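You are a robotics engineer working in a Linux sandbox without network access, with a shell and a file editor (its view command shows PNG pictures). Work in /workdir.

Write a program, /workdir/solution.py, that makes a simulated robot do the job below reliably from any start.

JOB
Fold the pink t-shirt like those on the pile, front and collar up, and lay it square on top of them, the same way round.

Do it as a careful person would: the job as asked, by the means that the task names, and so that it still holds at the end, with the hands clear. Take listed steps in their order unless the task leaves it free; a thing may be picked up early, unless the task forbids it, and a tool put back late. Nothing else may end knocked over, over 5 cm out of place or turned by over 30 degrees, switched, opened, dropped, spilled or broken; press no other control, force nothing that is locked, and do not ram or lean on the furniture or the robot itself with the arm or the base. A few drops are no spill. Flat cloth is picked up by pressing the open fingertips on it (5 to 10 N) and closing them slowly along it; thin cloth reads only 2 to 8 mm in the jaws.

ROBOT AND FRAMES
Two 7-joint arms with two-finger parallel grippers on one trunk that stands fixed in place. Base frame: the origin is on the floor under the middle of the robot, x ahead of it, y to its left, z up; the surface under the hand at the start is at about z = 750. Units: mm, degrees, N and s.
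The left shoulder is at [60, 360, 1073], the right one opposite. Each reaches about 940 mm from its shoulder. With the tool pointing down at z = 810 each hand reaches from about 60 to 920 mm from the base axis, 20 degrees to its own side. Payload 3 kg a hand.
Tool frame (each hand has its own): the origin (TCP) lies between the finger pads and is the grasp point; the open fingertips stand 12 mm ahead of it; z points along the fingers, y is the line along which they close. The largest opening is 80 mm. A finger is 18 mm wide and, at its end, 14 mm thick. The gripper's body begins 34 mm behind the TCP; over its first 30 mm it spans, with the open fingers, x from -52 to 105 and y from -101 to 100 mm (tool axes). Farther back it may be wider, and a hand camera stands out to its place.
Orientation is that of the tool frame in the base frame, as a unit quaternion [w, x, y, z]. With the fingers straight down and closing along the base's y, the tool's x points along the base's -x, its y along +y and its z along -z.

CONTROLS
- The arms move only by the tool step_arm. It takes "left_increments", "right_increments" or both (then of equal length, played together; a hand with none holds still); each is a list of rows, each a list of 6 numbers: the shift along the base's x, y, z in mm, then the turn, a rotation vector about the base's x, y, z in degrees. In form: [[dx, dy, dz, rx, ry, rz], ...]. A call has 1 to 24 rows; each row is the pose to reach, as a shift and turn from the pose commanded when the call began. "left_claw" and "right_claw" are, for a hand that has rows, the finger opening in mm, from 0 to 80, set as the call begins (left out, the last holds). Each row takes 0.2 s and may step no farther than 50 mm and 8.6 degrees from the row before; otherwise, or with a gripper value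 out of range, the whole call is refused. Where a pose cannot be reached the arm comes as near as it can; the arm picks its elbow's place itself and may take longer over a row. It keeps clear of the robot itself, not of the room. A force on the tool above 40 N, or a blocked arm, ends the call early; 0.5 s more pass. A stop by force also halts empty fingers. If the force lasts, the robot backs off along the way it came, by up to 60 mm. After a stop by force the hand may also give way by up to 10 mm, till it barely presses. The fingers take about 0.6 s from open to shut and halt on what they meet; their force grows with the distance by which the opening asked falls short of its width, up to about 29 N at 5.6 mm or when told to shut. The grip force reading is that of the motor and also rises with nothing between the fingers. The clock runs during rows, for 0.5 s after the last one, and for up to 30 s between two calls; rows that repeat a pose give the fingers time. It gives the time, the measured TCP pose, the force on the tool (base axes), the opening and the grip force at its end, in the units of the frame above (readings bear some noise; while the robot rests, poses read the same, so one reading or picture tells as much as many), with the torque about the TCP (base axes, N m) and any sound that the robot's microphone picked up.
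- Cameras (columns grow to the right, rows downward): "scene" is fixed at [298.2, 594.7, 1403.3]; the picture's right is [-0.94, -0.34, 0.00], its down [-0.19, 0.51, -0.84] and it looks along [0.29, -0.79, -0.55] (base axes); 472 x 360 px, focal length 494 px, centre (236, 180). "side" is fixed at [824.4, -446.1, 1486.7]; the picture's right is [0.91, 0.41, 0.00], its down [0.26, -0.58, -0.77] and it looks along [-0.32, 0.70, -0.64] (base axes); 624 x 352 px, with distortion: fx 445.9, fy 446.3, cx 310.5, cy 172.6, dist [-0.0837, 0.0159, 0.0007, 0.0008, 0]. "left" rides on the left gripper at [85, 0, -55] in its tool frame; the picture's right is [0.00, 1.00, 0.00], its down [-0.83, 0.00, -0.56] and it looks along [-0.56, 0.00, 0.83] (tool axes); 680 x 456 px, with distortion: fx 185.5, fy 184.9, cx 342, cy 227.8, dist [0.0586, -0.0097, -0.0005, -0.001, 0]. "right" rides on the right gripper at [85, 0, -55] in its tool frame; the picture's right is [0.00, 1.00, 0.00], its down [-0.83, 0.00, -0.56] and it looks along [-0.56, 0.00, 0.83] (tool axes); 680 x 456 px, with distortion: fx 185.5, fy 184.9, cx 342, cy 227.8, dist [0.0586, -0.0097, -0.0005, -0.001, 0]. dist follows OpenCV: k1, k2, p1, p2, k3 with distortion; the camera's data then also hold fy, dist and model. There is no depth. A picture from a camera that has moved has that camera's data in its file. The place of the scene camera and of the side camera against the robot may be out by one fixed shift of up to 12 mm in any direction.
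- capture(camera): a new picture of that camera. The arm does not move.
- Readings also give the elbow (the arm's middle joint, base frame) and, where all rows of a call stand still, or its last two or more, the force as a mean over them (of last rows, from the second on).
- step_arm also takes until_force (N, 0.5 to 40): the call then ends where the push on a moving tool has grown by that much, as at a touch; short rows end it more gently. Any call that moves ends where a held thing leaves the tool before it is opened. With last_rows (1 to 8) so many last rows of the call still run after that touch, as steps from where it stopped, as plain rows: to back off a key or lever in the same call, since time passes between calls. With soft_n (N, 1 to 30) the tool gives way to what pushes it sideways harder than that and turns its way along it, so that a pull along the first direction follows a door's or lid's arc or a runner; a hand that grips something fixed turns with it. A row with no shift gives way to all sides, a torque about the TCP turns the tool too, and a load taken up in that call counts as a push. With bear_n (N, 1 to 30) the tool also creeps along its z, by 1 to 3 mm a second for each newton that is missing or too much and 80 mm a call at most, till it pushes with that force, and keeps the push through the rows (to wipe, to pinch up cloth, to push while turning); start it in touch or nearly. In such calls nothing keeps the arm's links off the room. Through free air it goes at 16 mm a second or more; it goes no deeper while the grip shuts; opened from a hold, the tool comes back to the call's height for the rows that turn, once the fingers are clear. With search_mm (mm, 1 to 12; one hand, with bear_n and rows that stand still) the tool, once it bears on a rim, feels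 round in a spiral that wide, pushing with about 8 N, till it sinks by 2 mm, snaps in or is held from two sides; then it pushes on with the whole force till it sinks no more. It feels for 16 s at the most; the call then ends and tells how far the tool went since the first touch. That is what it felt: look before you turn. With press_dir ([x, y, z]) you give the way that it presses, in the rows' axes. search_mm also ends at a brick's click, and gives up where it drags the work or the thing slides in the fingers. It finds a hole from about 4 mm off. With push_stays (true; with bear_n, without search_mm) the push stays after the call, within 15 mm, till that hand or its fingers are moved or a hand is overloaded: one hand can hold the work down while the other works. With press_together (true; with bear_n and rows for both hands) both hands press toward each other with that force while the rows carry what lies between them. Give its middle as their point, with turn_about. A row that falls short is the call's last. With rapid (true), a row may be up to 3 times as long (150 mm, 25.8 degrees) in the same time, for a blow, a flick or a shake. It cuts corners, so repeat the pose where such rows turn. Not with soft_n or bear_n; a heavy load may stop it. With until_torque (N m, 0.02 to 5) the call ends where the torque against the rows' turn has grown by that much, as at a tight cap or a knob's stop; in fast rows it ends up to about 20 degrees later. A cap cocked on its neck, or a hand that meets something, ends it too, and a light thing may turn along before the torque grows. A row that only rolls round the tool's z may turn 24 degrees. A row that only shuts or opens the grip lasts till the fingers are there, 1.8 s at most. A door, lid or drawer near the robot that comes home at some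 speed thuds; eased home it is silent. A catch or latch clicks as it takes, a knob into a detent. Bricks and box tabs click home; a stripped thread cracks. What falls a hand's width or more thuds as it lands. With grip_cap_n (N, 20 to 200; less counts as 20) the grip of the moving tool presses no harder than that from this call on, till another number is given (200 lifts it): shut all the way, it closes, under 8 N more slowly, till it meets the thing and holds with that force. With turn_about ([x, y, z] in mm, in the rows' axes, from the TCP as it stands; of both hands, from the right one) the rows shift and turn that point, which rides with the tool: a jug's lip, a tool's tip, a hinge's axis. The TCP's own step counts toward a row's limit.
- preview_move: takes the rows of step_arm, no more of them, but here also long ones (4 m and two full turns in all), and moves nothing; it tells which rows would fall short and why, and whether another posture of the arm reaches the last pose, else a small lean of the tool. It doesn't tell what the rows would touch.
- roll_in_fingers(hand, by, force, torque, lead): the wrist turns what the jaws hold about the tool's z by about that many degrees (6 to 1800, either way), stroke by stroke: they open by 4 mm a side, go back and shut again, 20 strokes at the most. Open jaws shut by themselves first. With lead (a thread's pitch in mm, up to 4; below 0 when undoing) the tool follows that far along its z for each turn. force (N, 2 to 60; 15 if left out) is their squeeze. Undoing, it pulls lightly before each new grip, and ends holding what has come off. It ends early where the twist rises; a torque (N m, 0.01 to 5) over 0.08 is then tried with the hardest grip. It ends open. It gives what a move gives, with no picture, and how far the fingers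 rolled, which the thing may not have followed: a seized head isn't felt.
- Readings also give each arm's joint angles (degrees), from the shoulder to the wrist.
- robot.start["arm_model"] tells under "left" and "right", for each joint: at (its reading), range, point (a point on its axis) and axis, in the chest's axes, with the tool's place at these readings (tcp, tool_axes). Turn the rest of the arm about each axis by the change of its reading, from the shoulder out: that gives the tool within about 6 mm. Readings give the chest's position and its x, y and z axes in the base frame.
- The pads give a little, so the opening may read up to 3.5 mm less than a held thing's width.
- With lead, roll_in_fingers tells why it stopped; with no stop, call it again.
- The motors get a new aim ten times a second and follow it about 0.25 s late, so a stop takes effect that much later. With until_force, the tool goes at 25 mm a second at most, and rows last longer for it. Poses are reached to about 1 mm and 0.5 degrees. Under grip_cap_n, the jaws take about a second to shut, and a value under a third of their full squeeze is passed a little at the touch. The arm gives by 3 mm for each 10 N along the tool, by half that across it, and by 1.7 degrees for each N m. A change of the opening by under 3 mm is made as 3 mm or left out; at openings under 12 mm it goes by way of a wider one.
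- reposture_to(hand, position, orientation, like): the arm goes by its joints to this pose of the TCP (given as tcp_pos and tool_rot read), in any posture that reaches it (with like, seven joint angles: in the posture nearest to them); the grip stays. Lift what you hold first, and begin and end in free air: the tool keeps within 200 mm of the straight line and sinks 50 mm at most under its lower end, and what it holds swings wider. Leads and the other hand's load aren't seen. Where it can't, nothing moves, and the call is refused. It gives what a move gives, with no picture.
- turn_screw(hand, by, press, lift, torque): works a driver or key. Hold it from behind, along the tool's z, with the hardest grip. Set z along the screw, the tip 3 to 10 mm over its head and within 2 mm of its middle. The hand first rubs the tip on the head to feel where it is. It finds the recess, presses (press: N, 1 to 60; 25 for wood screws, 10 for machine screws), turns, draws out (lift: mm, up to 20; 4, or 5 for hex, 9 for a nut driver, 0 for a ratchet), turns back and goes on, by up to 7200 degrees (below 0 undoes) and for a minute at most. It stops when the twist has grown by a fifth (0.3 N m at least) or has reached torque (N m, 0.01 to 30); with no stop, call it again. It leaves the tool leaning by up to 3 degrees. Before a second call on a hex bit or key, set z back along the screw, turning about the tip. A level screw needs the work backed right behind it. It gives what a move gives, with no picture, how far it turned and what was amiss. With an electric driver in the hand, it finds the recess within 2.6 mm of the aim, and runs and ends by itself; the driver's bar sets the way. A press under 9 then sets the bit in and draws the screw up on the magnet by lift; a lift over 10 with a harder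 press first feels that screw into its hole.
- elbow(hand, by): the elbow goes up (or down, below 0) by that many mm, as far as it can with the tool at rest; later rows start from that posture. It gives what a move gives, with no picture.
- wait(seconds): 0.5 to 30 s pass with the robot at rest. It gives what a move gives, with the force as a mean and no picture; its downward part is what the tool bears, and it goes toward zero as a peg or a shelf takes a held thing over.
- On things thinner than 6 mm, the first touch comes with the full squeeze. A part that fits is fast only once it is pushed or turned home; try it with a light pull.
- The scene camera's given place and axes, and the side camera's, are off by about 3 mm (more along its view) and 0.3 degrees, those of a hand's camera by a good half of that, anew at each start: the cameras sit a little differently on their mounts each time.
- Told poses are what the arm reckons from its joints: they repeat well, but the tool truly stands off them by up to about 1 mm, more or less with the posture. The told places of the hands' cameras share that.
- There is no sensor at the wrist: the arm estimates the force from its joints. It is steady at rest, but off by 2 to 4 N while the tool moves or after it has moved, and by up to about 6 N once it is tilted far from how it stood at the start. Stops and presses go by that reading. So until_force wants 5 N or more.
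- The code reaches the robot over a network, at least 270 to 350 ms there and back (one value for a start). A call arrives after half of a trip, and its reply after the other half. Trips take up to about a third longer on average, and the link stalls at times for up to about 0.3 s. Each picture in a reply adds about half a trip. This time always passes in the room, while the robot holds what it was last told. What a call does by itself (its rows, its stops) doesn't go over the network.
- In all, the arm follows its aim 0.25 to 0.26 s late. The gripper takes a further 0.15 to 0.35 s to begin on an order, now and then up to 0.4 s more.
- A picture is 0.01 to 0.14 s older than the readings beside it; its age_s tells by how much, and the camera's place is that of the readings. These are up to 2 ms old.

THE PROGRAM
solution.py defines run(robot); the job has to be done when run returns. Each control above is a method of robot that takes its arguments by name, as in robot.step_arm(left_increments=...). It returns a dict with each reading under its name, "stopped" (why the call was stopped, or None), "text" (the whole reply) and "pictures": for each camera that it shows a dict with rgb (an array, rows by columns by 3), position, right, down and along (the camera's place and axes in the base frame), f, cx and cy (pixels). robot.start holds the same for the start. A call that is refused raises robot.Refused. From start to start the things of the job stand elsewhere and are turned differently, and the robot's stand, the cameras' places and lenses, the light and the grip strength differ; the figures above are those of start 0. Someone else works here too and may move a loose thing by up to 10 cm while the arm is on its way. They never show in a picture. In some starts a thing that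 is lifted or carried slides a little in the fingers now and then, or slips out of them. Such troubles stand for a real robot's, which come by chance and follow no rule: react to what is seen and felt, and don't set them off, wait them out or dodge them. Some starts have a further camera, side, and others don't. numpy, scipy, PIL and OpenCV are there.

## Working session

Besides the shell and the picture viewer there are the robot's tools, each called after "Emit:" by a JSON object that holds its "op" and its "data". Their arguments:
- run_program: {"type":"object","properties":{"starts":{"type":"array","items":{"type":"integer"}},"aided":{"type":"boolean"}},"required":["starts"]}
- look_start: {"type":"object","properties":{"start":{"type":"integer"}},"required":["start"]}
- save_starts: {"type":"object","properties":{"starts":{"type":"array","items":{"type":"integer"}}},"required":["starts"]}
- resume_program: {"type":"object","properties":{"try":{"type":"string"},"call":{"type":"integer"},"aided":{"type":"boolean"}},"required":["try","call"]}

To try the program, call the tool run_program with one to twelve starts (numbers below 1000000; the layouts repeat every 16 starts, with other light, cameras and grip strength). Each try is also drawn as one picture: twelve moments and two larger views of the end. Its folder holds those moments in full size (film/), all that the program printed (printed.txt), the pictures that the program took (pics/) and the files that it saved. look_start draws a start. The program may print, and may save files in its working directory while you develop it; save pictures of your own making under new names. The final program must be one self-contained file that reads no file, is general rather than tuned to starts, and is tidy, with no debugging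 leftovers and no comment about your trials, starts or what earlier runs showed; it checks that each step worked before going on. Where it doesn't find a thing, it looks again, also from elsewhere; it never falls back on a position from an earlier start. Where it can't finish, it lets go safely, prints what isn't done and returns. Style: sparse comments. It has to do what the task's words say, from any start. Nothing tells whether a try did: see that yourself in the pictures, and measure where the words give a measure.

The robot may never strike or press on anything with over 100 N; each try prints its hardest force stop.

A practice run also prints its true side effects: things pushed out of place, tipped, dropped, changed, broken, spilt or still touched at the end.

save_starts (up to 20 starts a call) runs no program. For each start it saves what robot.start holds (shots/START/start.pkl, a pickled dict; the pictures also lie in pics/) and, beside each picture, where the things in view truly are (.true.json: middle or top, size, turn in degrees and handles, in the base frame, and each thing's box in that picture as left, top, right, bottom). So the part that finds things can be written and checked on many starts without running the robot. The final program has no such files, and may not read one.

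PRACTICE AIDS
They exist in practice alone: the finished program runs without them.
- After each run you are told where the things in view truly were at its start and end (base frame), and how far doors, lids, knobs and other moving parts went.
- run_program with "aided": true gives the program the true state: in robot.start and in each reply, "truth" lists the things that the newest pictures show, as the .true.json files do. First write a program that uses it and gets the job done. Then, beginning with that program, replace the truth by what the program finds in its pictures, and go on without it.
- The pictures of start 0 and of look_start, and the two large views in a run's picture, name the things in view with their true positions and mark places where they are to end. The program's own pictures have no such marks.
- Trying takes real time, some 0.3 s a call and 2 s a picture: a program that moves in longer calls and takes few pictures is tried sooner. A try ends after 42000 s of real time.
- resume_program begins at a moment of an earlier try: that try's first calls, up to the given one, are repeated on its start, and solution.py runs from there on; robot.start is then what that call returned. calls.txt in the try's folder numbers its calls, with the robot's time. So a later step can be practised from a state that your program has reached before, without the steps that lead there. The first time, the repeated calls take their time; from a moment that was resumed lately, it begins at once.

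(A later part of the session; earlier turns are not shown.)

```bash
cd /workdir && wc -l src/*.py && cat src/core.py
```

```text
    55 src/base0.py
   383 src/core.py
   338 src/core_v1.py
    65 src/debug.py
    54 src/e1.py
   106 src/e2.py
    42 src/e3.py
    52 src/ghost.py
   419 src/job.py
   470 src/last_e2_solution.py
   147 src/shirt.py
    10 src/var1.py
  2141 total
"""Spread a crumpled t-shirt, fold it and stack it on the pile of folded ones."""
import re

import cv2
import numpy as np
from scipy import ndimage, optimize
from scipy.spatial.transform import Rotation

LEFT, RIGHT = HANDS = ("left", "right")
OTHER = {LEFT: RIGHT, RIGHT: LEFT}
SIDE = {LEFT: 1.0, RIGHT: -1.0}
SHOULDER = {LEFT: np.array([60.0, 360.0, 1073.0]), RIGHT: np.array([60.0, -360.0, 1073.0])}
TABLE_Z = 750.0
FINGERTIP = 12.0
NEAREST = 290.0
PINCH_REACH, LOW_REACH, HIGH_REACH = 835.0, 865.0, 900.0
DOWN = np.diag([-1.0, 1.0, -1.0])

SOFTNESS = 14.0

CELL = 2.0
GRID_X = np.arange(100.0, 1250.0, CELL)
GRID_Y = np.arange(-1000.0, 850.0, CELL)


class Trouble(Exception):
    """The job cannot go on."""


class Mishap(Exception):
    """A step failed and can be made good."""


# ---------------------------------------------------------------- geometry

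def unit(v):
    v = np.asarray(v, float)
    return v / max(np.linalg.norm(v), 1e-9)


def heading(v):
    return np.degrees(np.arctan2(v[1], v[0]))


def direction(angle):
    return np.array([np.cos(np.radians(angle)), np.sin(np.radians(angle))])


def normal(v):
    return np.array([-v[1], v[0]])


def wrap(angle, period=360.0):
    return (angle + period / 2) % period - period / 2


def turned(points, angle):
    d = direction(angle)
    return np.asarray(points, float) @ np.array([d, normal(d)])


def at(xy, height):
    return np.array([xy[0], xy[1], TABLE_Z + height])


def tool(yaw, tilt=0.0):
    """Fingers down, camera behind them as seen along yaw; tilt swings them ahead."""
    return Rotation.from_euler("ZY", [yaw, -tilt], degrees=True).as_matrix() @ DOWN


def bearing(hand, xy):
    return heading(np.asarray(xy)[:2] - SHOULDER[hand][:2])


def radius(hand, xy):
    return np.linalg.norm(np.asarray(xy)[..., :2] - SHOULDER[hand][:2], axis=-1)


def slack(hand, pos, rot):
    """How far the wrist is from the limit of the stretched arm."""
    arm = pos - 207.0 * rot[:, 2] - SHOULDER[hand]
    along = arm @ rot[:, 2]
    across = np.linalg.norm(arm - along * rot[:, 2])
    return 719.0 - np.hypot(along, across - 88.0)


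def air_pose(hand, xy, height, yaw, tilt=0.0):
    """Fingertips at the given height, leaning outward just as far as the reach demands."""
    axis = np.append(-normal(direction(bearing(hand, xy))), 0.0)
    for lean in np.arange(0.0, min(75.0, 18.0 + 0.5 * height), 2.0):
        rot = Rotation.from_rotvec(axis * lean, degrees=True).as_matrix() @ tool(yaw, tilt)
        pos = at(xy, height) - FINGERTIP * rot[:, 2]
        if slack(hand, pos, rot) > 12:
            break
    return pos, rot


def press_pose(hand, xy, height, yaw):
    """Level fingertips at the given height; tilts, then swerves from yaw, as the reach demands."""
    natural = bearing(hand, xy)
    for swerve in range(0, 91, 10):
        turn = yaw + np.clip(wrap(natural - yaw, 180.0), -swerve, swerve)
        for tilt in range(0, 21, 4) if abs(wrap(turn - natural)) < 90 else range(0, -33, -4):
            rot = tool(turn, tilt)
            pos = at(xy, height + 7.0 * abs(np.sin(np.radians(tilt)))) - FINGERTIP * rot[:, 2]
            if slack(hand, pos, rot) > 7:
                return pos, rot
    return pos, rot


def easy_yaw(hand, xy, ridge, then=0.0):
    """Of the two yaws that pinch up a ridge of this heading, the easier one if a turn follows."""
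    easy = bearing(hand, xy) / 2 - SIDE[hand] * 25.0 - then / 2
    return easy + wrap(ridge - easy, 180.0)


def reach_margin(hand, xy, limit):
    r = radius(hand, xy)
    return np.minimum(limit - r, r - NEAREST)


def pair_margin(left, right, limit):
    """How well both hands can be at these places at once: their reach, and each one's gap to the other arm."""
    margin = np.minimum(reach_margin(LEFT, left, limit), reach_margin(RIGHT, right, limit))
    for hand, own, other in ((LEFT, left, right), (RIGHT, right, left)):
        arm, to = other - SHOULDER[OTHER[hand]][:2], own - SHOULDER[OTHER[hand]][:2]
        length = np.linalg.norm(arm, axis=-1)
        aside = SIDE[hand] * (arm[..., 0] * to[..., 1] - arm[..., 1] * to[..., 0]) / length
        beyond = (arm * to).sum(axis=-1) / length - length
        margin = np.minimum(margin, 0.45 * (np.maximum(aside, beyond + aside.clip(max=0)) - 10.0))
    return margin


# ---------------------------------------------------------------- pictures

def project(pic, points):
    d = points - pic["position"]
    depth = d @ pic["along"]
    ahead = depth > 1.0
    depth = np.where(ahead, depth, 1.0)
    x, y = d @ pic["right"] / depth, d @ pic["down"] / depth
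    r2 = x * x + y * y
    if "dist" in pic:
        k1, k2, p1, p2, k3 = pic["dist"]
        gain = 1 + r2 * (k1 + r2 * (k2 + r2 * k3))
        x, y = (x * gain + 2 * p1 * x * y + p2 * (r2 + 2 * x * x),
                y * gain + p1 * (r2 + 2 * y * y) + 2 * p2 * x * y)
    ahead &= r2 < 5.5
    u = np.where(ahead, pic["cx"] + pic["f"] * x, -99.0)
    v = np.where(ahead, pic["cy"] + pic.get("fy", pic["f"]) * y, -99.0)
    return u.astype(np.float32), v.astype(np.float32)


def cells(xy):
    return (np.asarray(xy, float) - [GRID_X[0], GRID_Y[0]]) / CELL


def places(mask):
    return np.argwhere(mask) * CELL + [GRID_X[0], GRID_Y[0]]


def sample(grid, xy, outside=0.0):
    index = np.moveaxis(cells(xy), -1, 0)
    return ndimage.map_coordinates(grid, index.reshape(2, -1), order=1, cval=outside,
                                   output=float).reshape(index.shape[1:])


def drawn(polygon):
    mask = np.zeros((len(GRID_X), len(GRID_Y)), np.uint8)
    cv2.fillPoly(mask, [np.round(cells(polygon)[:, ::-1] * 16).astype(np.int32)], 1, shift=4)
    return mask > 0


def disc(radius):
    size = 2 * int(round(radius / CELL)) + 1
    return cv2.getStructuringElement(cv2.MORPH_ELLIPSE, (size, size))


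def opened(mask, radius):
    return cv2.morphologyEx(mask.astype(np.uint8), cv2.MORPH_OPEN, disc(radius)) > 0


def closed(mask, radius):
    return cv2.morphologyEx(mask.astype(np.uint8), cv2.MORPH_CLOSE, disc(radius)) > 0


def grown(mask, radius):
    return cv2.dilate(mask.astype(np.uint8), disc(radius)) > 0


def depth_inside(mask):
    """Signed distance to the mask's outline in mm, positive inside."""
    inner = cv2.distanceTransform(mask.astype(np.uint8), cv2.DIST_L2, 5)
    outer = cv2.distanceTransform((~mask).astype(np.uint8), cv2.DIST_L2, 5)
    return np.where(mask, inner - 0.5, 0.5 - outer) * CELL


def biggest(mask, within=None):
    count, labels = cv2.connectedComponents(mask.astype(np.uint8))
    sizes = np.bincount(labels[mask if within is None else mask & within], minlength=count)
    if count < 2 or sizes[1:].max() == 0:
        return np.zeros_like(mask)
    return labels == 1 + np.argmax(sizes[1:])


def outline(mask):
    contours, _ = cv2.findContours(mask.astype(np.uint8), cv2.RETR_EXTERNAL, cv2.CHAIN_APPROX_NONE)
    return max(contours, key=len)[:, 0, ::-1] * CELL + [GRID_X[0], GRID_Y[0]]


def area(mask):
    return mask.sum() * CELL ** 2


class View:
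    """A picture of a hand camera, laid onto a level plane and sorted by colour."""

    def __init__(self, pic, height=4.0):
        self.pic = pic
        step = 4
        x, y = np.meshgrid(GRID_X[0] + CELL * (np.arange(0, len(GRID_X) + step, step) + (step - 1) / 2),
                           GRID_Y[0] + CELL * (np.arange(0, len(GRID_Y) + step, step) + (step - 1) / 2),
                           indexing="ij")
        coarse = project(pic, np.dstack([x, y, np.full(x.shape, TABLE_Z + height)]))
        u, v = (cv2.resize(m, None, fx=step, fy=step)[:len(GRID_X), :len(GRID_Y)] for m in coarse)
        rows, columns = pic["rgb"].shape[:2]
        solid = cv2.erode((coarse[0] > -90).astype(np.uint8), np.ones((3, 3), np.uint8))
        solid = cv2.resize(solid, None, fx=step, fy=step, interpolation=cv2.INTER_NEAREST)
        self.seen = ((u > 1) & (u < columns - 2) & (v > 1) & (v < 0.8 * rows)
                     & (solid[:len(GRID_X), :len(GRID_Y)] > 0))
        smooth = cv2.GaussianBlur(pic["rgb"].astype(np.float32), (0, 0), 0.6)
        self.rgb = cv2.remap(smooth, u, v, cv2.INTER_LINEAR)
        log = np.log(self.rgb + 4.0)
        red, blue = log[..., 0] - log[..., 1], log[..., 2] - log[..., 1]
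        woody = self.seen & (red > 0.16) & (red < 0.42) & (blue < -0.24)
        if woody.sum() > 2000:
            red, blue = red + 0.25 - np.median(red[woody]), blue - 0.36 - np.median(blue[woody])
        self.red, self.blue, self.light = red, blue, log.mean(axis=2)
        self.wood = self.seen & (red > 0.15) & (red < 0.5) & (blue < -0.17)
        self.pink = self.seen & (red > 0.24) & (blue >= -0.17) & (self.rgb[..., 0] > 25)
        self.teal = self.seen & (red < -0.11) & (np.abs(blue) < 0.2) & (self.rgb[..., 1] > 35)


# ---------------------------------------------------------------- arms

class Arms:
    def __init__(self, robot):
        self.robot = robot
        self.last = robot.start
        self.pose = {hand: self.measured(hand) for hand in HANDS}

    def measured(self, hand):
        w, x, y, z = self.last[hand + "_tool_rot"]
        return np.array(self.last[hand + "_tcp_pos"], float), Rotation.from_quat([x, y, z, w]).as_matrix()

    def pos(self, hand):
        return self.pose[hand][0].copy()

    def yaw(self, hand):
        return heading(self.pose[hand][1][:, 1]) - 90.0

    def gap(self, hand):
        return self.last[hand + "_finger_gap"]

    def force(self, hand):
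        return np.array(self.last[hand + "_force"], float)

    def shifted(self, hand, shift):
        return self.pose[hand][0] + shift, self.pose[hand][1]

    def rows(self, legs, stride):
        """A leg is {hand: pose}, with an own stride in mm if paired with one, or a number of rows to wait."""
        now, rows = dict(self.pose), []
        for leg in legs:
            if isinstance(leg, int):
                rows += [now] * leg
                continue
            leg, step = leg if isinstance(leg, tuple) else (leg, stride)
            goal = {**now, **leg}
            shift = {h: goal[h][0] - now[h][0] for h in HANDS}
            turn = {h: Rotation.from_matrix(goal[h][1] @ now[h][1].T).as_rotvec() for h in HANDS}
            swing = np.radians(8.3 if stride <= 50 else 20.0)
            count = int(np.ceil(max(max(np.linalg.norm(shift[h]) / step, np.linalg.norm(turn[h]) / swing, 1)
                                    for h in HANDS)))
            for share in np.arange(1, count + 1) / count:
                rows.append({h: (now[h][0] + share * shift[h],
                                 Rotation.from_rotvec(share * turn[h]).as_matrix() @ now[h][1]) for h in HANDS})
            now = goal
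        return rows

    def increments(self, rows, hands):
        call = {}
        for hand in hands:
            pos, rot = self.pose[hand]
            call[hand + "_increments"] = [
                [*map(float, row[hand][0] - pos),
                 *map(float, Rotation.from_matrix(row[hand][1] @ rot.T).as_rotvec(degrees=True))]
                for row in rows]
        return call

    def move(self, legs, jaws=None, stride=48.0, **options):
        """Play the legs; returns why the move ended early, or None."""
        jaws = jaws or {}
        hands = set(jaws)
        for leg in legs:
            if not isinstance(leg, int):
                hands |= set(leg[0] if isinstance(leg, tuple) else leg)
        if stride > 50:
            options["rapid"] = True
        rows = self.rows(legs, stride)
        for first in range(0, len(rows), 24):
            part = rows[first:first + 24]
            claws = {hand + "_claw": float(jaws[hand]) for hand in jaws if first == 0}
            self.last = self.robot.step_arm(**self.increments(part, hands), **claws, **options)
            astray = False
            for hand in hands:
                measured = self.measured(hand)
                off = np.linalg.norm(measured[0] - part[-1][hand][0]) > 14
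                free = off or self.last["stopped"] or "bear_n" in options
                self.pose[hand] = measured if free else part[-1][hand]
                astray |= bool(off)
            if self.last["stopped"] or (astray and "bear_n" not in options):
                return self.last["stopped"] or "an arm fell short"
        return None

    def can(self, legs):
        rows = [self.pose]
        for leg in legs:
            rows.append({**rows[-1], **leg})
        reply = self.robot.preview_move(**self.increments(rows[1:], HANDS))
        return all(float(mm) < 7 for mm in re.findall(r"short by ([\d.]+) mm", reply["text"]))

    def untwist(self, hand):
        """Bring an elbow that has swung far out of the arm's plane back up."""
        if abs(self.last[hand + "_joint angles"][2]) < 80:
            return
        pos, rot = self.pose[hand]
        x, y, z, w = Rotation.from_matrix(rot).as_quat()
        like = [-bearing(hand, pos), 10.0, 0.0, 100.0, 0.0, 60.0, self.yaw(hand) - bearing(hand, pos)]
        try:
            self.last = self.robot.reposture_to(hand=hand, position=pos.tolist(), orientation=[w, x, y, z],
                                                like=[float(angle) for angle in like])
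            self.pose[hand] = self.measured(hand)
        except self.robot.Refused:
            pass

    def picture(self, camera):
        return self.robot.capture(camera=camera)["pictures"][camera]


# ---------------------------------------------------------------- table

class Table:
    """Where the table's top is, and how much of it is free."""

    def __init__(self, views):
        wood = np.any([v.wood for v in views], axis=0)
        pink = np.any([v.pink for v in views], axis=0)
        top = biggest(opened(closed(wood, 4), 14))
        if area(top) < 1e5:
            raise Trouble("the table is not in view")
        self.top = drawn(cv2.convexHull(outline(top).astype(np.float32))[:, 0])
        shirt = biggest(opened(pink & ~wood & self.top, 10))
        bare = closed(top | (grown(shirt, 30) & self.top), 10)
        self.free = biggest(opened(bare, 90), shirt if shirt.any() else None)
        self.free = grown(self.free, 45) & bare
        self.room = depth_inside(self.free)

    def best_place(self, margins, angles):
        """The spot and angle with the best soft minimum of margins(place), where place maps a point there."""
        spots = np.stack(np.meshgrid(np.arange(250.0, 950.0, 10.0), np.arange(-600.0, 650.0, 10.0)), -1).reshape(-1, 2)
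        spots = spots[sample(self.room, spots, -999) > 0]
        best = (-np.inf, None, None)
        for angle in angles:
            listed = np.clip(margins(lambda *xy: spots + turned(xy, angle)), -900, 900)
            score = -SOFTNESS * np.log(np.exp(-listed / SOFTNESS).sum(axis=0))
            i = np.argmax(score)
            if score[i] > best[0]:
                best = (score[i], spots[i], angle)
        return best

    def space(self, xy, needed=0.0):
        return sample(self.room, xy, -999) - needed
```

```bash
cd /workdir && cat src/shirt.py
```

```text
# ---------------------------------------------------------------- shirt

# Half the outline of a spread t-shirt: x runs from the hem to the collar, y to the side.
HEM, ARMPIT, CUFF, SLEEVE, SHOULDER_SEAM, COLLAR, NAPE = HALF_OUTLINE = np.array(
    [(-205, 157), (53, 157), (21, 208), (95, 245), (162, 152), (200, 54), (189, 25)], float)
BEND = 8.0


def mirrored(point, side):
    return np.asarray(point, float) * [1.0, side]


def along_polygon(polygon, count):
    ring = np.vstack([polygon, polygon[:1]])
    way = np.append(0.0, np.cumsum(np.linalg.norm(np.diff(ring, axis=0), axis=1)))
    stops = np.linspace(0.0, way[-1], count, endpoint=False)
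    return np.column_stack([np.interp(stops, way, ring[:, 0]), np.interp(stops, way, ring[:, 1])])


class Shirt:
    """The outline of a t-shirt that lies open, or with one crease, matched to what is seen."""

    ANCHOR = np.array([GRID_X.mean(), GRID_Y.mean()])
    POLYGON = np.vstack([HALF_OUTLINE, mirrored(HALF_OUTLINE[::-1], -1)])
    DEPTH = depth_inside(drawn(POLYGON + ANCHOR))
    RIM = along_polygon(POLYGON, 90)
    BODY = places(DEPTH > 0)[::37] - ANCHOR
    NO_CREASE = (0.0, 400.0)

    def __init__(self, mask, guess=None):
        self.mask, self.edge, self.depth = mask, outline(mask), depth_inside(mask)
        self.samples = along_polygon(self.edge, 110)
        fits = [self.refine(start) for start in ([guess] if guess is not None else self.search())]
        self.error, values = min(fits, key=lambda fit: fit[0] + 0.8 * (fit[1][6] < 400))
        self.values = values
        self.centre, self.angle, self.scale, self.crease = values[:2], values[2], values[3:5], values[5:]
        self.flat = self.crease[1] > 150 and np.all(self.beyond(np.array([HEM, mirrored(HEM, -1), COLLAR])) < 12)

    @classmethod
    def inside(cls, points, crease):
        n = direction(crease[0])
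        gap = crease[1] - points @ n
        layers = [sample(cls.DEPTH, p + cls.ANCHOR, -200) for p in (points, points + (2 * gap + BEND)[..., None] * n)]
        return np.minimum(np.maximum(*layers), gap)

    @staticmethod
    def creased(points, crease):
        n = direction(crease[0])
        over = np.clip(points @ n - crease[1], 0.0, None)
        return points - (over + np.clip(over - BEND, 0.0, None))[..., None] * n

    def search(self):
        middle, size, samples = places(self.mask).mean(axis=0), area(self.mask), self.samples[::2]
        angles = np.arange(0.0, 360.0, 10.0)
        turns = np.array([turned(samples - middle, -angle) for angle in angles])
        found = []
        for crease in [self.NO_CREASE] + [(a, d) for a in range(0, 360, 15) for d in range(5, 200, 27)]:
            points = self.creased(self.BODY, crease)
            single = (points == self.BODY).all(axis=1) | (sample(self.DEPTH, points + self.ANCHOR) < 0)
            if crease != self.NO_CREASE and abs(single.sum() * 37 * CELL ** 2 / size - 1) > 0.2:
                continue
            centre = points[single].mean(axis=0)
            errors = np.abs(self.inside(turns + centre, crease)).clip(max=40).mean(axis=1)
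            angle = angles[np.argmin(errors)]
            found.append((errors.min(), np.array([*(middle - turned(centre, angle)), angle, 1.0, 1.0, *crease])))
        return [found[0][1]] + [start for _, start in sorted(found[1:], key=lambda f: f[0])[:7]]

    def refine(self, start):
        free = 5 if start[6] >= 400 else 7

        def misfit(values):
            v = np.append(values, start[free:])
            seen = self.inside(turned(self.samples - v[:2], -v[2]) / v[3:5], v[5:])
            rim = sample(self.depth, v[:2] + turned(self.creased(self.RIM, v[5:]) * v[3:5], v[2]), -200)
            return np.concatenate([seen, rim.clip(max=0), np.repeat(v[3:5] - 1, 12) * 90])

        fit = optimize.least_squares(misfit, start[:free], loss="soft_l1", f_scale=4.0, max_nfev=25, ftol=1e-3,
                                     x_scale=[5, 5, 1.5, 0.02, 0.02, 2, 5][:free])
        return np.abs(fit.fun[:-24]).clip(max=40).sum() / len(self.samples), np.append(fit.x, start[free:])

    def beyond(self, points):
        return points @ direction(self.crease[0]) - self.crease[1]

    def place(self, points):
        return self.centre + turned(self.creased(np.asarray(points, float), self.crease) * self.scale, self.angle)

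    def exposed(self, point):
        """Whether the point lies on the outline, with no other part over or under it."""
        twin = point - 2 * self.beyond(point) * direction(self.crease[0])
        alone = sample(self.DEPTH, twin + self.ANCHOR, -200) < -12 or abs(self.beyond(point)) < 25
        return alone and abs(sample(self.depth, self.place(point))) < 28

    def tip(self, point):
        """The corner of the seen outline that belongs to this corner of the shirt."""
        guess = self.place(point)
        gaps = np.linalg.norm(self.edge - guess, axis=1)
        near = self.edge[gaps < gaps.min() + 28]
        scores = near @ unit(guess - self.edge.mean(axis=0))
        return near[scores > scores.max() - 1.5].mean(axis=0)


class Slab:
    """A folded, roughly oblong piece whose length runs near the given heading."""

    def __init__(self, mask, angle):
        core = biggest(opened(mask, 24))
        if not core.any():
            raise Mishap("the folded shirt is not in view")
        middle, _, turn = cv2.minAreaRect(outline(core).astype(np.float32))
        self.angle = angle + wrap(turn - angle, 90.0)
        body = turned(places(core) - middle, -self.angle)
        low, high = np.percentile(body, [2, 98], axis=0)
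        self.centre = middle + turned((low + high) / 2, self.angle)
        self.length, self.width = (high - low) / 0.96 + CELL
        self.mask, self.points = mask, turned(places(mask) - self.centre, -self.angle)
        self.overhang = (np.abs(self.points) - [self.length / 2, self.width / 2]).max()
        self.fill = area(mask) / (self.length * self.width)

    def place(self, *xy):
        return self.centre + turned(xy, self.angle)

    def end(self, sign, across=0.0, span=10.0):
        band = self.points[np.abs(self.points[:, 1] - across) < span]
        return sign * np.percentile(sign * band[:, 0], 99.5) if len(band) else sign * self.length / 2

    def side(self, sign, along, span=14.0):
        band = self.points[np.abs(self.points[:, 0] - along) < span]
        return sign * np.percentile(sign * band[:, 1], 99) if len(band) else sign * self.width / 2


class Pile:
    """The topmost folded shirt: its middle, size and the heading of its collar."""

    HEIGHT = 40.0

    def __init__(self, view):
        mask = biggest(opened(closed(view.teal, 4), 10))
        if not 2.5e4 < area(mask) < 6e4 or (grown(mask, 8) & ~view.seen).any():
            raise Trouble("the pile is not in view")
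        middle, size, angle = cv2.minAreaRect(outline(mask).astype(np.float32))
        angle += 90.0 * (size[1] > size[0])
        self.centre, (self.width, self.length) = np.array(middle), sorted(size)
        detail = np.abs(view.light - cv2.GaussianBlur(view.light, (0, 0), 5))
        zone = np.stack(np.meshgrid(np.linspace(-75, -25, 25) + self.length / 2, np.linspace(-55, 55, 45)), -1)
        self.angle = max((angle, angle + 180.0), key=lambda a: sample(detail, self.centre + turned(zone, a)).mean())
```

```bash
cd /workdir && cat src/job.py
```

```text
# ---------------------------------------------------------------- job

# A grip: distance from the side edge, distance from the end edge, turn of the jaws from square to the crease, opening.
HEM_HOLD = (13.0, 20.0, 0.0, 38.0)
HEM_FOLD = (14.0, 14.0, 0.0, 32.0)
SLEEVE_FOLD = (24.0, 10.0, 0.0, 38.0)
END_FOLD = (17.0, 24.0, 0.0, 40.0)
CARRY = (20.0, 0.0, 54.0)
FOLDED_WIDTH, FOLDED_LENGTH = 180.0, 216.0


class Grip:
    def __init__(self, xy, ridge, opening):
        self.xy, self.ridge, self.opening = np.asarray(xy, float), ridge, opening

    def gathered(self, inward):
        """From the tool to where the inner finger meets the cloth."""
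        jaw = normal(direction(self.ridge))
        return jaw * np.sign(jaw @ inward) * self.opening / 2


def tip_grip(mask, tip):
    points = places(mask)
    near = points[np.linalg.norm(points - tip, axis=1) < 45]
    inward = unit((near if len(near) > 10 else points).mean(axis=0) - tip)
    return Grip(tip + 17.0 * inward, heading(inward), 42.0)


def facing_yaw(ridge, toward):
    """The yaw for that ridge which keeps the hand's camera away from the given heading."""
    return toward + wrap(ridge - toward, 180.0)


def in_turn(goal, now, far_first):
    """Legs to the goal; of two hands one behind the other, each goes while the other is out of its way."""
    if len(goal) == 2:
        apart = now[LEFT][0] - now[RIGHT][0]
        if abs(apart[0]) > apart[1]:
            return [{h: goal[h]} for h in sorted(HANDS, key=lambda h: now[h][0][0], reverse=far_first)]
    return [goal]


def either_way(first, second, limits):
    """The margin of the better way to share two paths between the hands."""
    return np.maximum(*[np.min([pair_margin(l, r, limit) for l, r, limit in zip(left, right, limits)], axis=0)
                        for left, right in ((first, second), (second, first))])


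class Job:
    def __init__(self, robot):
        self.arms = Arms(robot)
        self.views = [View(robot.start["pictures"][hand]) for hand in HANDS]
        self.table = self.pile = None
        self.spot = np.array([550.0, 0.0])
        self.tries = 0

    def move(self, *args, **options):
        why = self.arms.move(*args, **options)
        if why:
            raise Mishap(why)

    def holds(self, hand):
        return 0.7 < self.arms.gap(hand) < 28

    def check_hold(self, hands):
        if not all(self.holds(hand) for hand in hands):
            raise Mishap("the cloth slipped out")

    # ---- looking

    def cloth(self, views):
        pink = np.any([v.pink for v in views], axis=0) & ~np.any([v.wood for v in views], axis=0)
        return biggest(closed(opened(pink, 3), 4), grown(self.table.top, 20))

    def look_pose(self, hand, xy, height=400.0):
        out = np.asarray(xy, float) - SHOULDER[hand][:2]
        return air_pose(hand, SHOULDER[hand][:2] + unit(out) * np.clip(np.linalg.norm(out), 430, 740), height, 0.0, -12.0)

    def aside(self, hand, xy):
        return {hand: self.look_pose(hand, xy + [-40, SIDE[hand] * 380])}

    def look(self, centre, before=(), jaws=None):
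        self.spot = np.asarray(centre, float)
        goal = {h: self.look_pose(h, self.spot + [15, SIDE[h] * 180]) for h in HANDS}
        self.move([*before, *in_turn(goal, self.arms.pose, True)], jaws, 130)
        for hand in HANDS:
            self.arms.untwist(hand)
        self.views = [View(self.arms.picture(hand)) for hand in HANDS]
        return self.cloth(self.views)

    def let_go(self, centre, hands=HANDS, opening=46):
        rise = {h: self.arms.shifted(h, [0, 0, 70]) for h in hands}
        return self.look(centre, [1, (rise, 35)], dict.fromkeys(hands, opening))

    def survey(self):
        views = list(self.views)
        self.table = Table(views)
        mask = self.cloth(views)
        self.look(places(mask if area(mask) > 5000 else self.table.free).mean(axis=0))
        self.table = Table(views + self.views)
        return self.cloth(self.views)

    def front_up(self, mask):
        prints = np.any([v.seen & (v.red > 0.85) for v in self.views], axis=0)
        return area(opened(closed(prints & mask, 6), 6)) > 1300

    def find_pile(self, near=None):
        if near is None:
            teal = biggest(opened(np.any([v.teal for v in self.views], axis=0) & grown(self.table.top, 60), 10))
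            near = places(teal).mean(axis=0) if teal.any() else self.spot + [0, -400]
        hand = min(HANDS, key=lambda h: radius(h, near))
        self.move([{hand: self.look_pose(hand, near + [40, 0], 330)}], stride=130)
        self.pile = Pile(View(self.arms.picture(hand), Pile.HEIGHT))

    # ---- pinching

    def press(self, grips, yaws, top, others=None):
        def leg(height):
            return {h: press_pose(h, g.xy, height, yaws[h]) for h, g in grips.items()}

        down = leg(top - 3)
        above = [{h: (pos + [0, 0, rise], rot) for h, (pos, rot) in down.items()} for rise in (100, 32, 10)]
        self.move([*in_turn({**above[0], **(others or {})}, {**down, **(others or {})}, False),
                   (above[1], 70), (above[2], 25), (down, 11)],
                  {h: g.opening for h, g in grips.items()}, 130)
        for step in (2.5, 3.5, 5.0, 6.0, 6.0):
            push = {h: self.arms.force(h)[2] for h in grips}
            rise = {h: -step if f < 3.5 else (f - 9) / 3.3 if f > 15 else 0.0 for h, f in push.items()}
            if not any(rise.values()):
                break
            self.move([{h: self.arms.shifted(h, [0, 0, rise[h]]) for h in grips}])

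    def pinch(self, grips, yaws=None, top=3.0, others=None, inward=None):
        yaws = yaws or {h: easy_yaw(h, g.xy, g.ridge) for h, g in grips.items()}
        for _ in range(2):
            self.press(grips, yaws, top, others)
            self.move([1], dict.fromkeys(grips, 0))
            grips = {h: Grip(g.xy + (0 if inward is None else 6 * inward), g.ridge, g.opening + 8)
                     for h, g in grips.items() if not self.holds(h)}
            if not grips:
                return
        raise Mishap("the fingers closed on nothing")

    # ---- spreading

    def pick_up(self, mask):
        hand = min(HANDS, key=lambda h: radius(h, places(mask).mean(axis=0)))
        depth = np.minimum(depth_inside(mask), self.table.room + 15)
        points = places(depth > min(35.0, 0.7 * depth.max()))
        scores = points @ direction(SIDE[hand] * 90 + 70 * self.tries) + 4 * reach_margin(hand, points, 790).clip(max=0)
        self.tries += 1
        grip = Grip(points[np.argmax(scores)], 0.0, 50.0)
        self.pinch({hand: grip}, top=15.0 if area(mask) < 5e4 else 7.0, others=self.aside(OTHER[hand], grip.xy))
        return hand

    def take_lowest_point(self, holder):
        """Hang the shirt from one hand, trail it out on the table and pinch its end with the other."""
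        taker, arms, space = OTHER[holder], self.arms, self.table.space
        _, spot, angle = self.table.best_place(lambda place: [
            reach_margin(holder, place(0, 0), 860), reach_margin(holder, place(470, 0), LOW_REACH),
            pair_margin(*[place(150, 0), place(470, 0)][::-1 if holder == LEFT else 1], PINCH_REACH),
            reach_margin(taker, place(0, 0), 800), radius(taker, place(0, 0)) - 350, radius(holder, place(470, 0)) - 350,
            space(place(0, 0), 60), space(place(200, 0), 100), space(place(470, 0), -70)],
            SIDE[holder] * 90 + np.arange(-45, 46, 15))
        way, yaw = direction(angle), arms.yaw(holder)
        rise = {holder: arms.shifted(holder, [0, 0, 110]), taker: arms.shifted(taker, [0, SIDE[taker] * 30, 60])}
        self.move([int(self.holds(taker)), (rise, 60),
                   {holder: air_pose(holder, spot, 560, yaw), taker: self.look_pose(taker, spot - 340 * way, 380)}, 3,
                   ({holder: air_pose(holder, spot + 235 * way, 345, yaw)}, 70),
                   ({holder: air_pose(holder, spot + 470 * way, 130, yaw),
                     taker: self.look_pose(taker, spot + 70 * way + [30, 0], 290)}, 75)], {taker: 60}, 120)
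        self.check_hold([holder])
        self.spot = spot + 200 * way
        mask = self.cloth([View(arms.picture(taker))])
        points = places(mask & (self.table.room > 0))
        if len(points) < 500:
            raise Mishap("the trailing end is not in view")
        reach = points @ way
        self.pinch({taker: tip_grip(mask, points[reach < reach.min() + 2].mean(axis=0))}, inward=way)

    def open_out(self, holder, regrips):
        for _ in range(regrips):
            self.take_lowest_point(holder)
            holder = OTHER[holder]
        return self.stretch_and_lay()

    def stretch_and_lay(self):
        """Pull the shirt taut between the hands and draw it out on the table."""
        arms, space = self.arms, self.table.space
        _, spot, angle = self.table.best_place(lambda place: [
            pair_margin(place(0, 250), place(0, -250), LOW_REACH), pair_margin(place(-350, 250), place(-350, -250), 930) - 40,
            pair_margin(place(-290, 160), place(-290, -160), PINCH_REACH), space(place(0, 250), 10), space(place(0, -250), 10),
            space(place(-300, 170), 15), space(place(-300, -170), 15)], range(-50, 51, 10))

        def abreast(ahead, span, height):
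            return {h: air_pose(h, spot + turned((ahead, SIDE[h] * span / 2), angle), height, angle - SIDE[h] * 80)
                    for h in HANDS}

        span = min(np.linalg.norm(arms.pos(LEFT) - arms.pos(RIGHT)), 430)
        rise = {h: arms.shifted(h, [0, 0, 60]) for h in HANDS}
        self.move([(rise, 60), abreast(-350, span, 390)], stride=85)
        self.check_hold(HANDS)
        arms.move([(abreast(-350, min(span + 230, 560), 390), 5)], until_force=5.5)
        self.check_hold(HANDS)
        span = np.linalg.norm(arms.pos(LEFT) - arms.pos(RIGHT)) - 14
        self.move([abreast(-20, span, 50), abreast(0, span - 14, 16)], stride=58)
        return self.let_go(spot + turned((-150, 0), angle))

    def folding_margins(self, place):
        margins = [self.table.space(place(*mirrored(point, side)), 5)
                   for point in (HEM, CUFF, SLEEVE, SHOULDER_SEAM, COLLAR) for side in (1, -1)]
        limits = (PINCH_REACH, LOW_REACH)
        for side in (1, -1):
            margins.append(either_way([place(85, side * 222), place(85, 0)],
                                      [place(-190, side * 143), place(-190, side * 75)], limits))
        margins.append(np.maximum(*[either_way(*[[place(end * 180, y), place(-end * 135, y)] for y in (72, -72)],
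                                               (PINCH_REACH - 30, LOW_REACH)) for end in (1, -1)]))
        return margins

    def lay_by_hem(self, shirt, corners):
        """Lift the shirt by its hem corners and lay it out face down."""
        arms, (from_side, from_end, turn, opening) = self.arms, HEM_HOLD
        across = unit(corners[LEFT] - corners[RIGHT])
        away = np.sign(normal(across) @ (corners[LEFT] - shirt.edge.mean(axis=0)))
        inward, flip = -away * normal(across), self.front_up(shirt.mask)
        grips = {h: Grip(corners[h] - SIDE[h] * from_side * across + from_end * inward,
                         heading(across) + SIDE[h] * away * turn, opening) for h in HANDS}
        swing = {h: -2 * SIDE[h] * away * turn * flip for h in HANDS}
        side = -away if flip else away
        _, centre, angle = self.table.best_place(lambda place: self.folding_margins(place) + [
            pair_margin(place(-178, side * 145), place(-178, -side * 145), LOW_REACH),
            pair_margin(place(235, side * 145), place(235, -side * 145), HIGH_REACH) + 15],
            np.arange(-55, 56, 5) + (0 if side > 0 else 180))
        self.pinch(grips, {h: facing_yaw(g.ridge, heading(-SIDE[h] * across)) for h, g in grips.items()}, inward=inward)
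        span = np.linalg.norm(grips[LEFT].xy - grips[RIGHT].xy) - opening * np.sin(np.radians(turn)) + 4
        veer = wrap(angle + side * 90 - heading(across))
        yaws = {h: arms.yaw(h) + swing[h] + veer for h in HANDS}

        def abreast(along, height):
            return {h: air_pose(h, centre + turned((along, SIDE[h] * side * span / 2), angle), height, yaws[h])
                    for h in HANDS}

        start = next((x for x in range(265, 150, -10) if all(slack(h, *p) > 5 for h, p in abreast(x, 420).items())), 150)
        rise = {h: arms.shifted(h, [*(30 * inward), 70]) for h in HANDS}
        self.move([(rise, 45), abreast(start, 420), 2], stride=80)
        self.check_hold(HANDS)
        self.move([abreast(50, 220), abreast(-150, 30), (abreast(-178, 12), 25)], stride=58)
        return self.let_go(centre)

    def reachable(self, shirt, point, limit=PINCH_REACH + 15):
        """A pair of the shirt's corners by the hand that takes each, if both lie free and within reach."""
        points = [mirrored(point, side) for side in (1, -1)]
        if not all(shirt.exposed(p) for p in points):
            return None
        tips = [shirt.tip(p) for p in points]
        left, right = max((tips, tips[::-1]), key=lambda pair: pair_margin(*pair, limit))
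        if pair_margin(left, right, limit) < -5 or min(self.table.space(left), self.table.space(right)) < -8:
            return None
        return {LEFT: left, RIGHT: right}

    def spread(self, shirt):
        """One step toward a shirt that lies open and face down."""
        hem, sleeves = (self.reachable(shirt, point) if shirt.error < 10 else None for point in (HEM, SLEEVE))
        if hem and 255 < np.linalg.norm(hem[LEFT] - hem[RIGHT]) < 345:
            return self.lay_by_hem(shirt, hem)
        if sleeves:
            self.pinch({h: tip_grip(shirt.mask, sleeves[h]) for h in HANDS})
            return self.stretch_and_lay()
        return self.open_out(self.pick_up(shirt.mask), 2)

    def ready(self, shirt):
        if not shirt.flat or shirt.error > 6.5 or self.front_up(shirt.mask):
            return False
        return min(self.folding_margins(lambda *xy: shirt.centre + turned(xy, shirt.angle))) > -30

    # ---- folding

    def fold(self, grips, point, inward, top, arch, centre):
        """Carry two gripped corners over the crease that runs through point, square to inward."""
        crease, plans = heading(normal(inward)), []
        for order in (grips, grips[::-1]):
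            paths, yaws = {}, {}
            for hand, grip, other in zip(HANDS, order, order[::-1]):
                gathered = grip.gathered(inward + 0.3 * unit(other.xy - grip.xy))
                arm = (point - grip.xy - gathered) @ inward
                goal = grip.xy + gathered + (2 * arm - 10 - gathered @ inward) * inward
                swing = 2 * wrap(crease - grip.ridge, 180.0)
                swing *= abs(swing) < 120
                close = np.linalg.norm(other.xy - grip.xy) < 220
                yaws[hand] = (facing_yaw(grip.ridge, heading(other.xy - grip.xy)) if close
                              else easy_yaw(hand, grip.xy, grip.ridge, swing))
                yaw = yaws[hand] + wrap(heading(press_pose(hand, grip.xy, top, yaws[hand])[1][:, 1]) - 90 - yaws[hand])
                paths[hand] = [(grip.xy + (goal - grip.xy) * (1 - np.cos(np.pi * s)) / 2,
                                top + s * (top + 6) + (14 + arch * arm) * np.sin(np.pi * s) ** 0.7,
                                yaw + s * (yaws[hand] + swing - yaw)) for s in np.arange(0.125, 1.01, 0.125).clip(max=0.9999)]
            margin = min(pair_margin(order[0].xy, order[1].xy, PINCH_REACH),
                         pair_margin(paths[LEFT][-1][0], paths[RIGHT][-1][0], LOW_REACH))
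            legs = [{h: air_pose(h, *paths[h][i]) for h in HANDS} for i in range(8)]
            plans.append((margin, dict(zip(HANDS, order)), yaws, legs))
        plans.sort(key=lambda plan: -plan[0])
        for _, chosen, yaws, legs in [plan for plan in plans if plan[0] > -40] + plans[:1]:
            if self.arms.can([{h: press_pose(h, g.xy, top, yaws[h]) for h, g in chosen.items()}, legs[3], legs[-1]]):
                break
        self.pinch(chosen, yaws, top, inward=inward)
        self.move(legs)
        self.check_hold(HANDS)
        return self.let_go(centre, opening=40)

    def fold_side(self, shirt, side, offset):
        along = direction(shirt.angle)
        inward = -side * normal(along)
        grips = []
        for point, toward, (from_side, from_end, turn, opening) in ((HEM, 1, HEM_FOLD), (SLEEVE, -1, SLEEVE_FOLD)):
            xy = shirt.tip(mirrored(point, side)) + from_side * inward + toward * from_end * along
            grips.append(Grip(xy, shirt.angle - side * toward * turn, opening))
        return self.fold(grips, shirt.centre - offset * inward, inward, 3.0, 0.5, shirt.centre)

    def fold_sides(self, shirt):
        def crowding(side):
            return radius(LEFT, shirt.place(mirrored(SLEEVE, side)))

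        first = min((1, -1), key=crowding)
        mask = self.fold_side(shirt, first, FOLDED_WIDTH / 2)
        shirt = Shirt(mask, np.array([*shirt.centre, shirt.angle, *shirt.scale, first * 90.0, FOLDED_WIDTH / 2]))
        if shirt.error > 9:
            raise Mishap("the first side did not fold cleanly")
        offset = FOLDED_WIDTH / 2 + np.clip(0.6 * (FOLDED_WIDTH / 2 - shirt.crease[1] * shirt.scale[1]), -10, 10)
        return Slab(self.fold_side(shirt, -first, offset), shirt.angle)

    def fold_half(self, strip):
        """Returns the packet, its length running from the crease to the collar, and whether it lies face up."""
        from_side, from_end, _, opening = END_FOLD
        crease = strip.end(1, span=70) - FOLDED_LENGTH
        options = []
        for end in (-1, 1):
            grips = []
            for side in (1, -1):
                across = strip.side(side, end * (strip.length / 2 - 45)) - side * from_side
                grips.append(Grip(strip.place(strip.end(end, across) - end * from_end, across), strip.angle + 90, opening))
            paths = [[g.xy, g.xy - end * 320 * direction(strip.angle)] for g in grips]
            options.append((min(either_way(*paths, (PINCH_REACH - 30, LOW_REACH)), 5) - end, end, grips))
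        _, end, grips = max(options, key=lambda option: option[0])
        inward = -end * direction(strip.angle)
        mask = self.fold(grips, strip.place(crease, 0), inward, 7.0, 0.33, strip.place(crease - end * 100, 0))
        return Slab(mask, heading(inward)), end > 0

    # ---- stacking

    def stack(self, packet, face_up):
        """Lift the packet by its crease and draw it onto the pile, collar first."""
        arms, pile, (from_end, turn, opening) = self.arms, self.pile, CARRY
        ahead, way = direction(packet.angle), direction(pile.angle)
        grip = Grip(packet.place(packet.end(-1) + from_end, 0), packet.angle + 90 + turn, opening)
        goal = pile.centre + (22 - packet.length / 2) * way
        hand = min(HANDS, key=lambda h: max(radius(h, goal), radius(h, grip.xy)))
        veer = wrap(pile.angle - packet.angle + (0 if face_up else 180))

        def strain(plan):
            yaw, swing = plan
            return abs(swing) / 20 + max(abs(yaw - bearing(hand, grip.xy) + SIDE[hand] * 45),
                                         abs(yaw + swing - bearing(hand, goal) + SIDE[hand] * 45))

        yaw, swing = min(((wrap(grip.ridge, 180.0) + a, veer + b) for a in (-180, 0, 180) for b in (-360, 0, 360)), key=strain)
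        self.pinch({hand: grip}, {hand: yaw}, 9.0, self.aside(OTHER[hand], grip.xy), ahead)
        hang = packet.length - 25
        top = Pile.HEIGHT + hang + 20
        start, end = grip.xy + 0.7 * hang * ahead, goal + (hang + 30) * way
        self.move([({hand: air_pose(hand, grip.xy + 15 * ahead, 50, yaw)}, 25), ({hand: air_pose(hand, start, top + 20, yaw)}, 45)]
                  + [({hand: air_pose(hand, start + s * (end - start), top + 20, yaw + s * swing)}, 45)
                     for s in np.arange(1, 11) / 10] + [3], stride=60)
        self.check_hold([hand])
        self.move([{hand: air_pose(hand, end, top, yaw + swing)},
                   {hand: air_pose(hand, goal + 20 * way, Pile.HEIGHT + 30, yaw + swing)},
                   ({hand: air_pose(hand, goal, Pile.HEIGHT + 14, yaw + swing)}, 15)], stride=36)
        self.move([1, ({hand: arms.shifted(hand, [0, 0, 70])}, 35), {hand: self.look_pose(hand, pile.centre + [40, 0], 330)}],
                  {hand: 50}, 130)
        return Slab(self.cloth([View(arms.picture(hand), Pile.HEIGHT + 10)]), pile.angle)

    # ---- the whole

    def recover(self):
        arms = self.arms
        holders = [h for h in HANDS if self.holds(h) and arms.pos(h)[2] > TABLE_Z + 100]
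        if holders:
            return self.open_out(holders[0], 1)
        return self.let_go(self.spot)

    def work(self):
        mask = self.survey()
        self.find_pile()
        for _ in range(16):
            try:
                if mask is None:
                    mask = self.recover()
                if area(mask) < 8000:
                    raise Trouble("the shirt is not in view")
                shirt = Shirt(mask)
                if not self.ready(shirt):
                    mask = self.spread(shirt)
                    continue
                packet, face_up = self.fold_half(self.fold_sides(shirt))
                self.find_pile(self.pile.centre)
                return self.stack(packet, face_up)
            except Mishap as mishap:
                self.note(mishap)
                mask = None
        raise Trouble("the shirt would not fold")

    def note(self, mishap):
        print("Starting again:", mishap)


def run(robot):
    try:
        Job(robot).work()
    except Trouble as trouble:
        print("Not done:", trouble)
```

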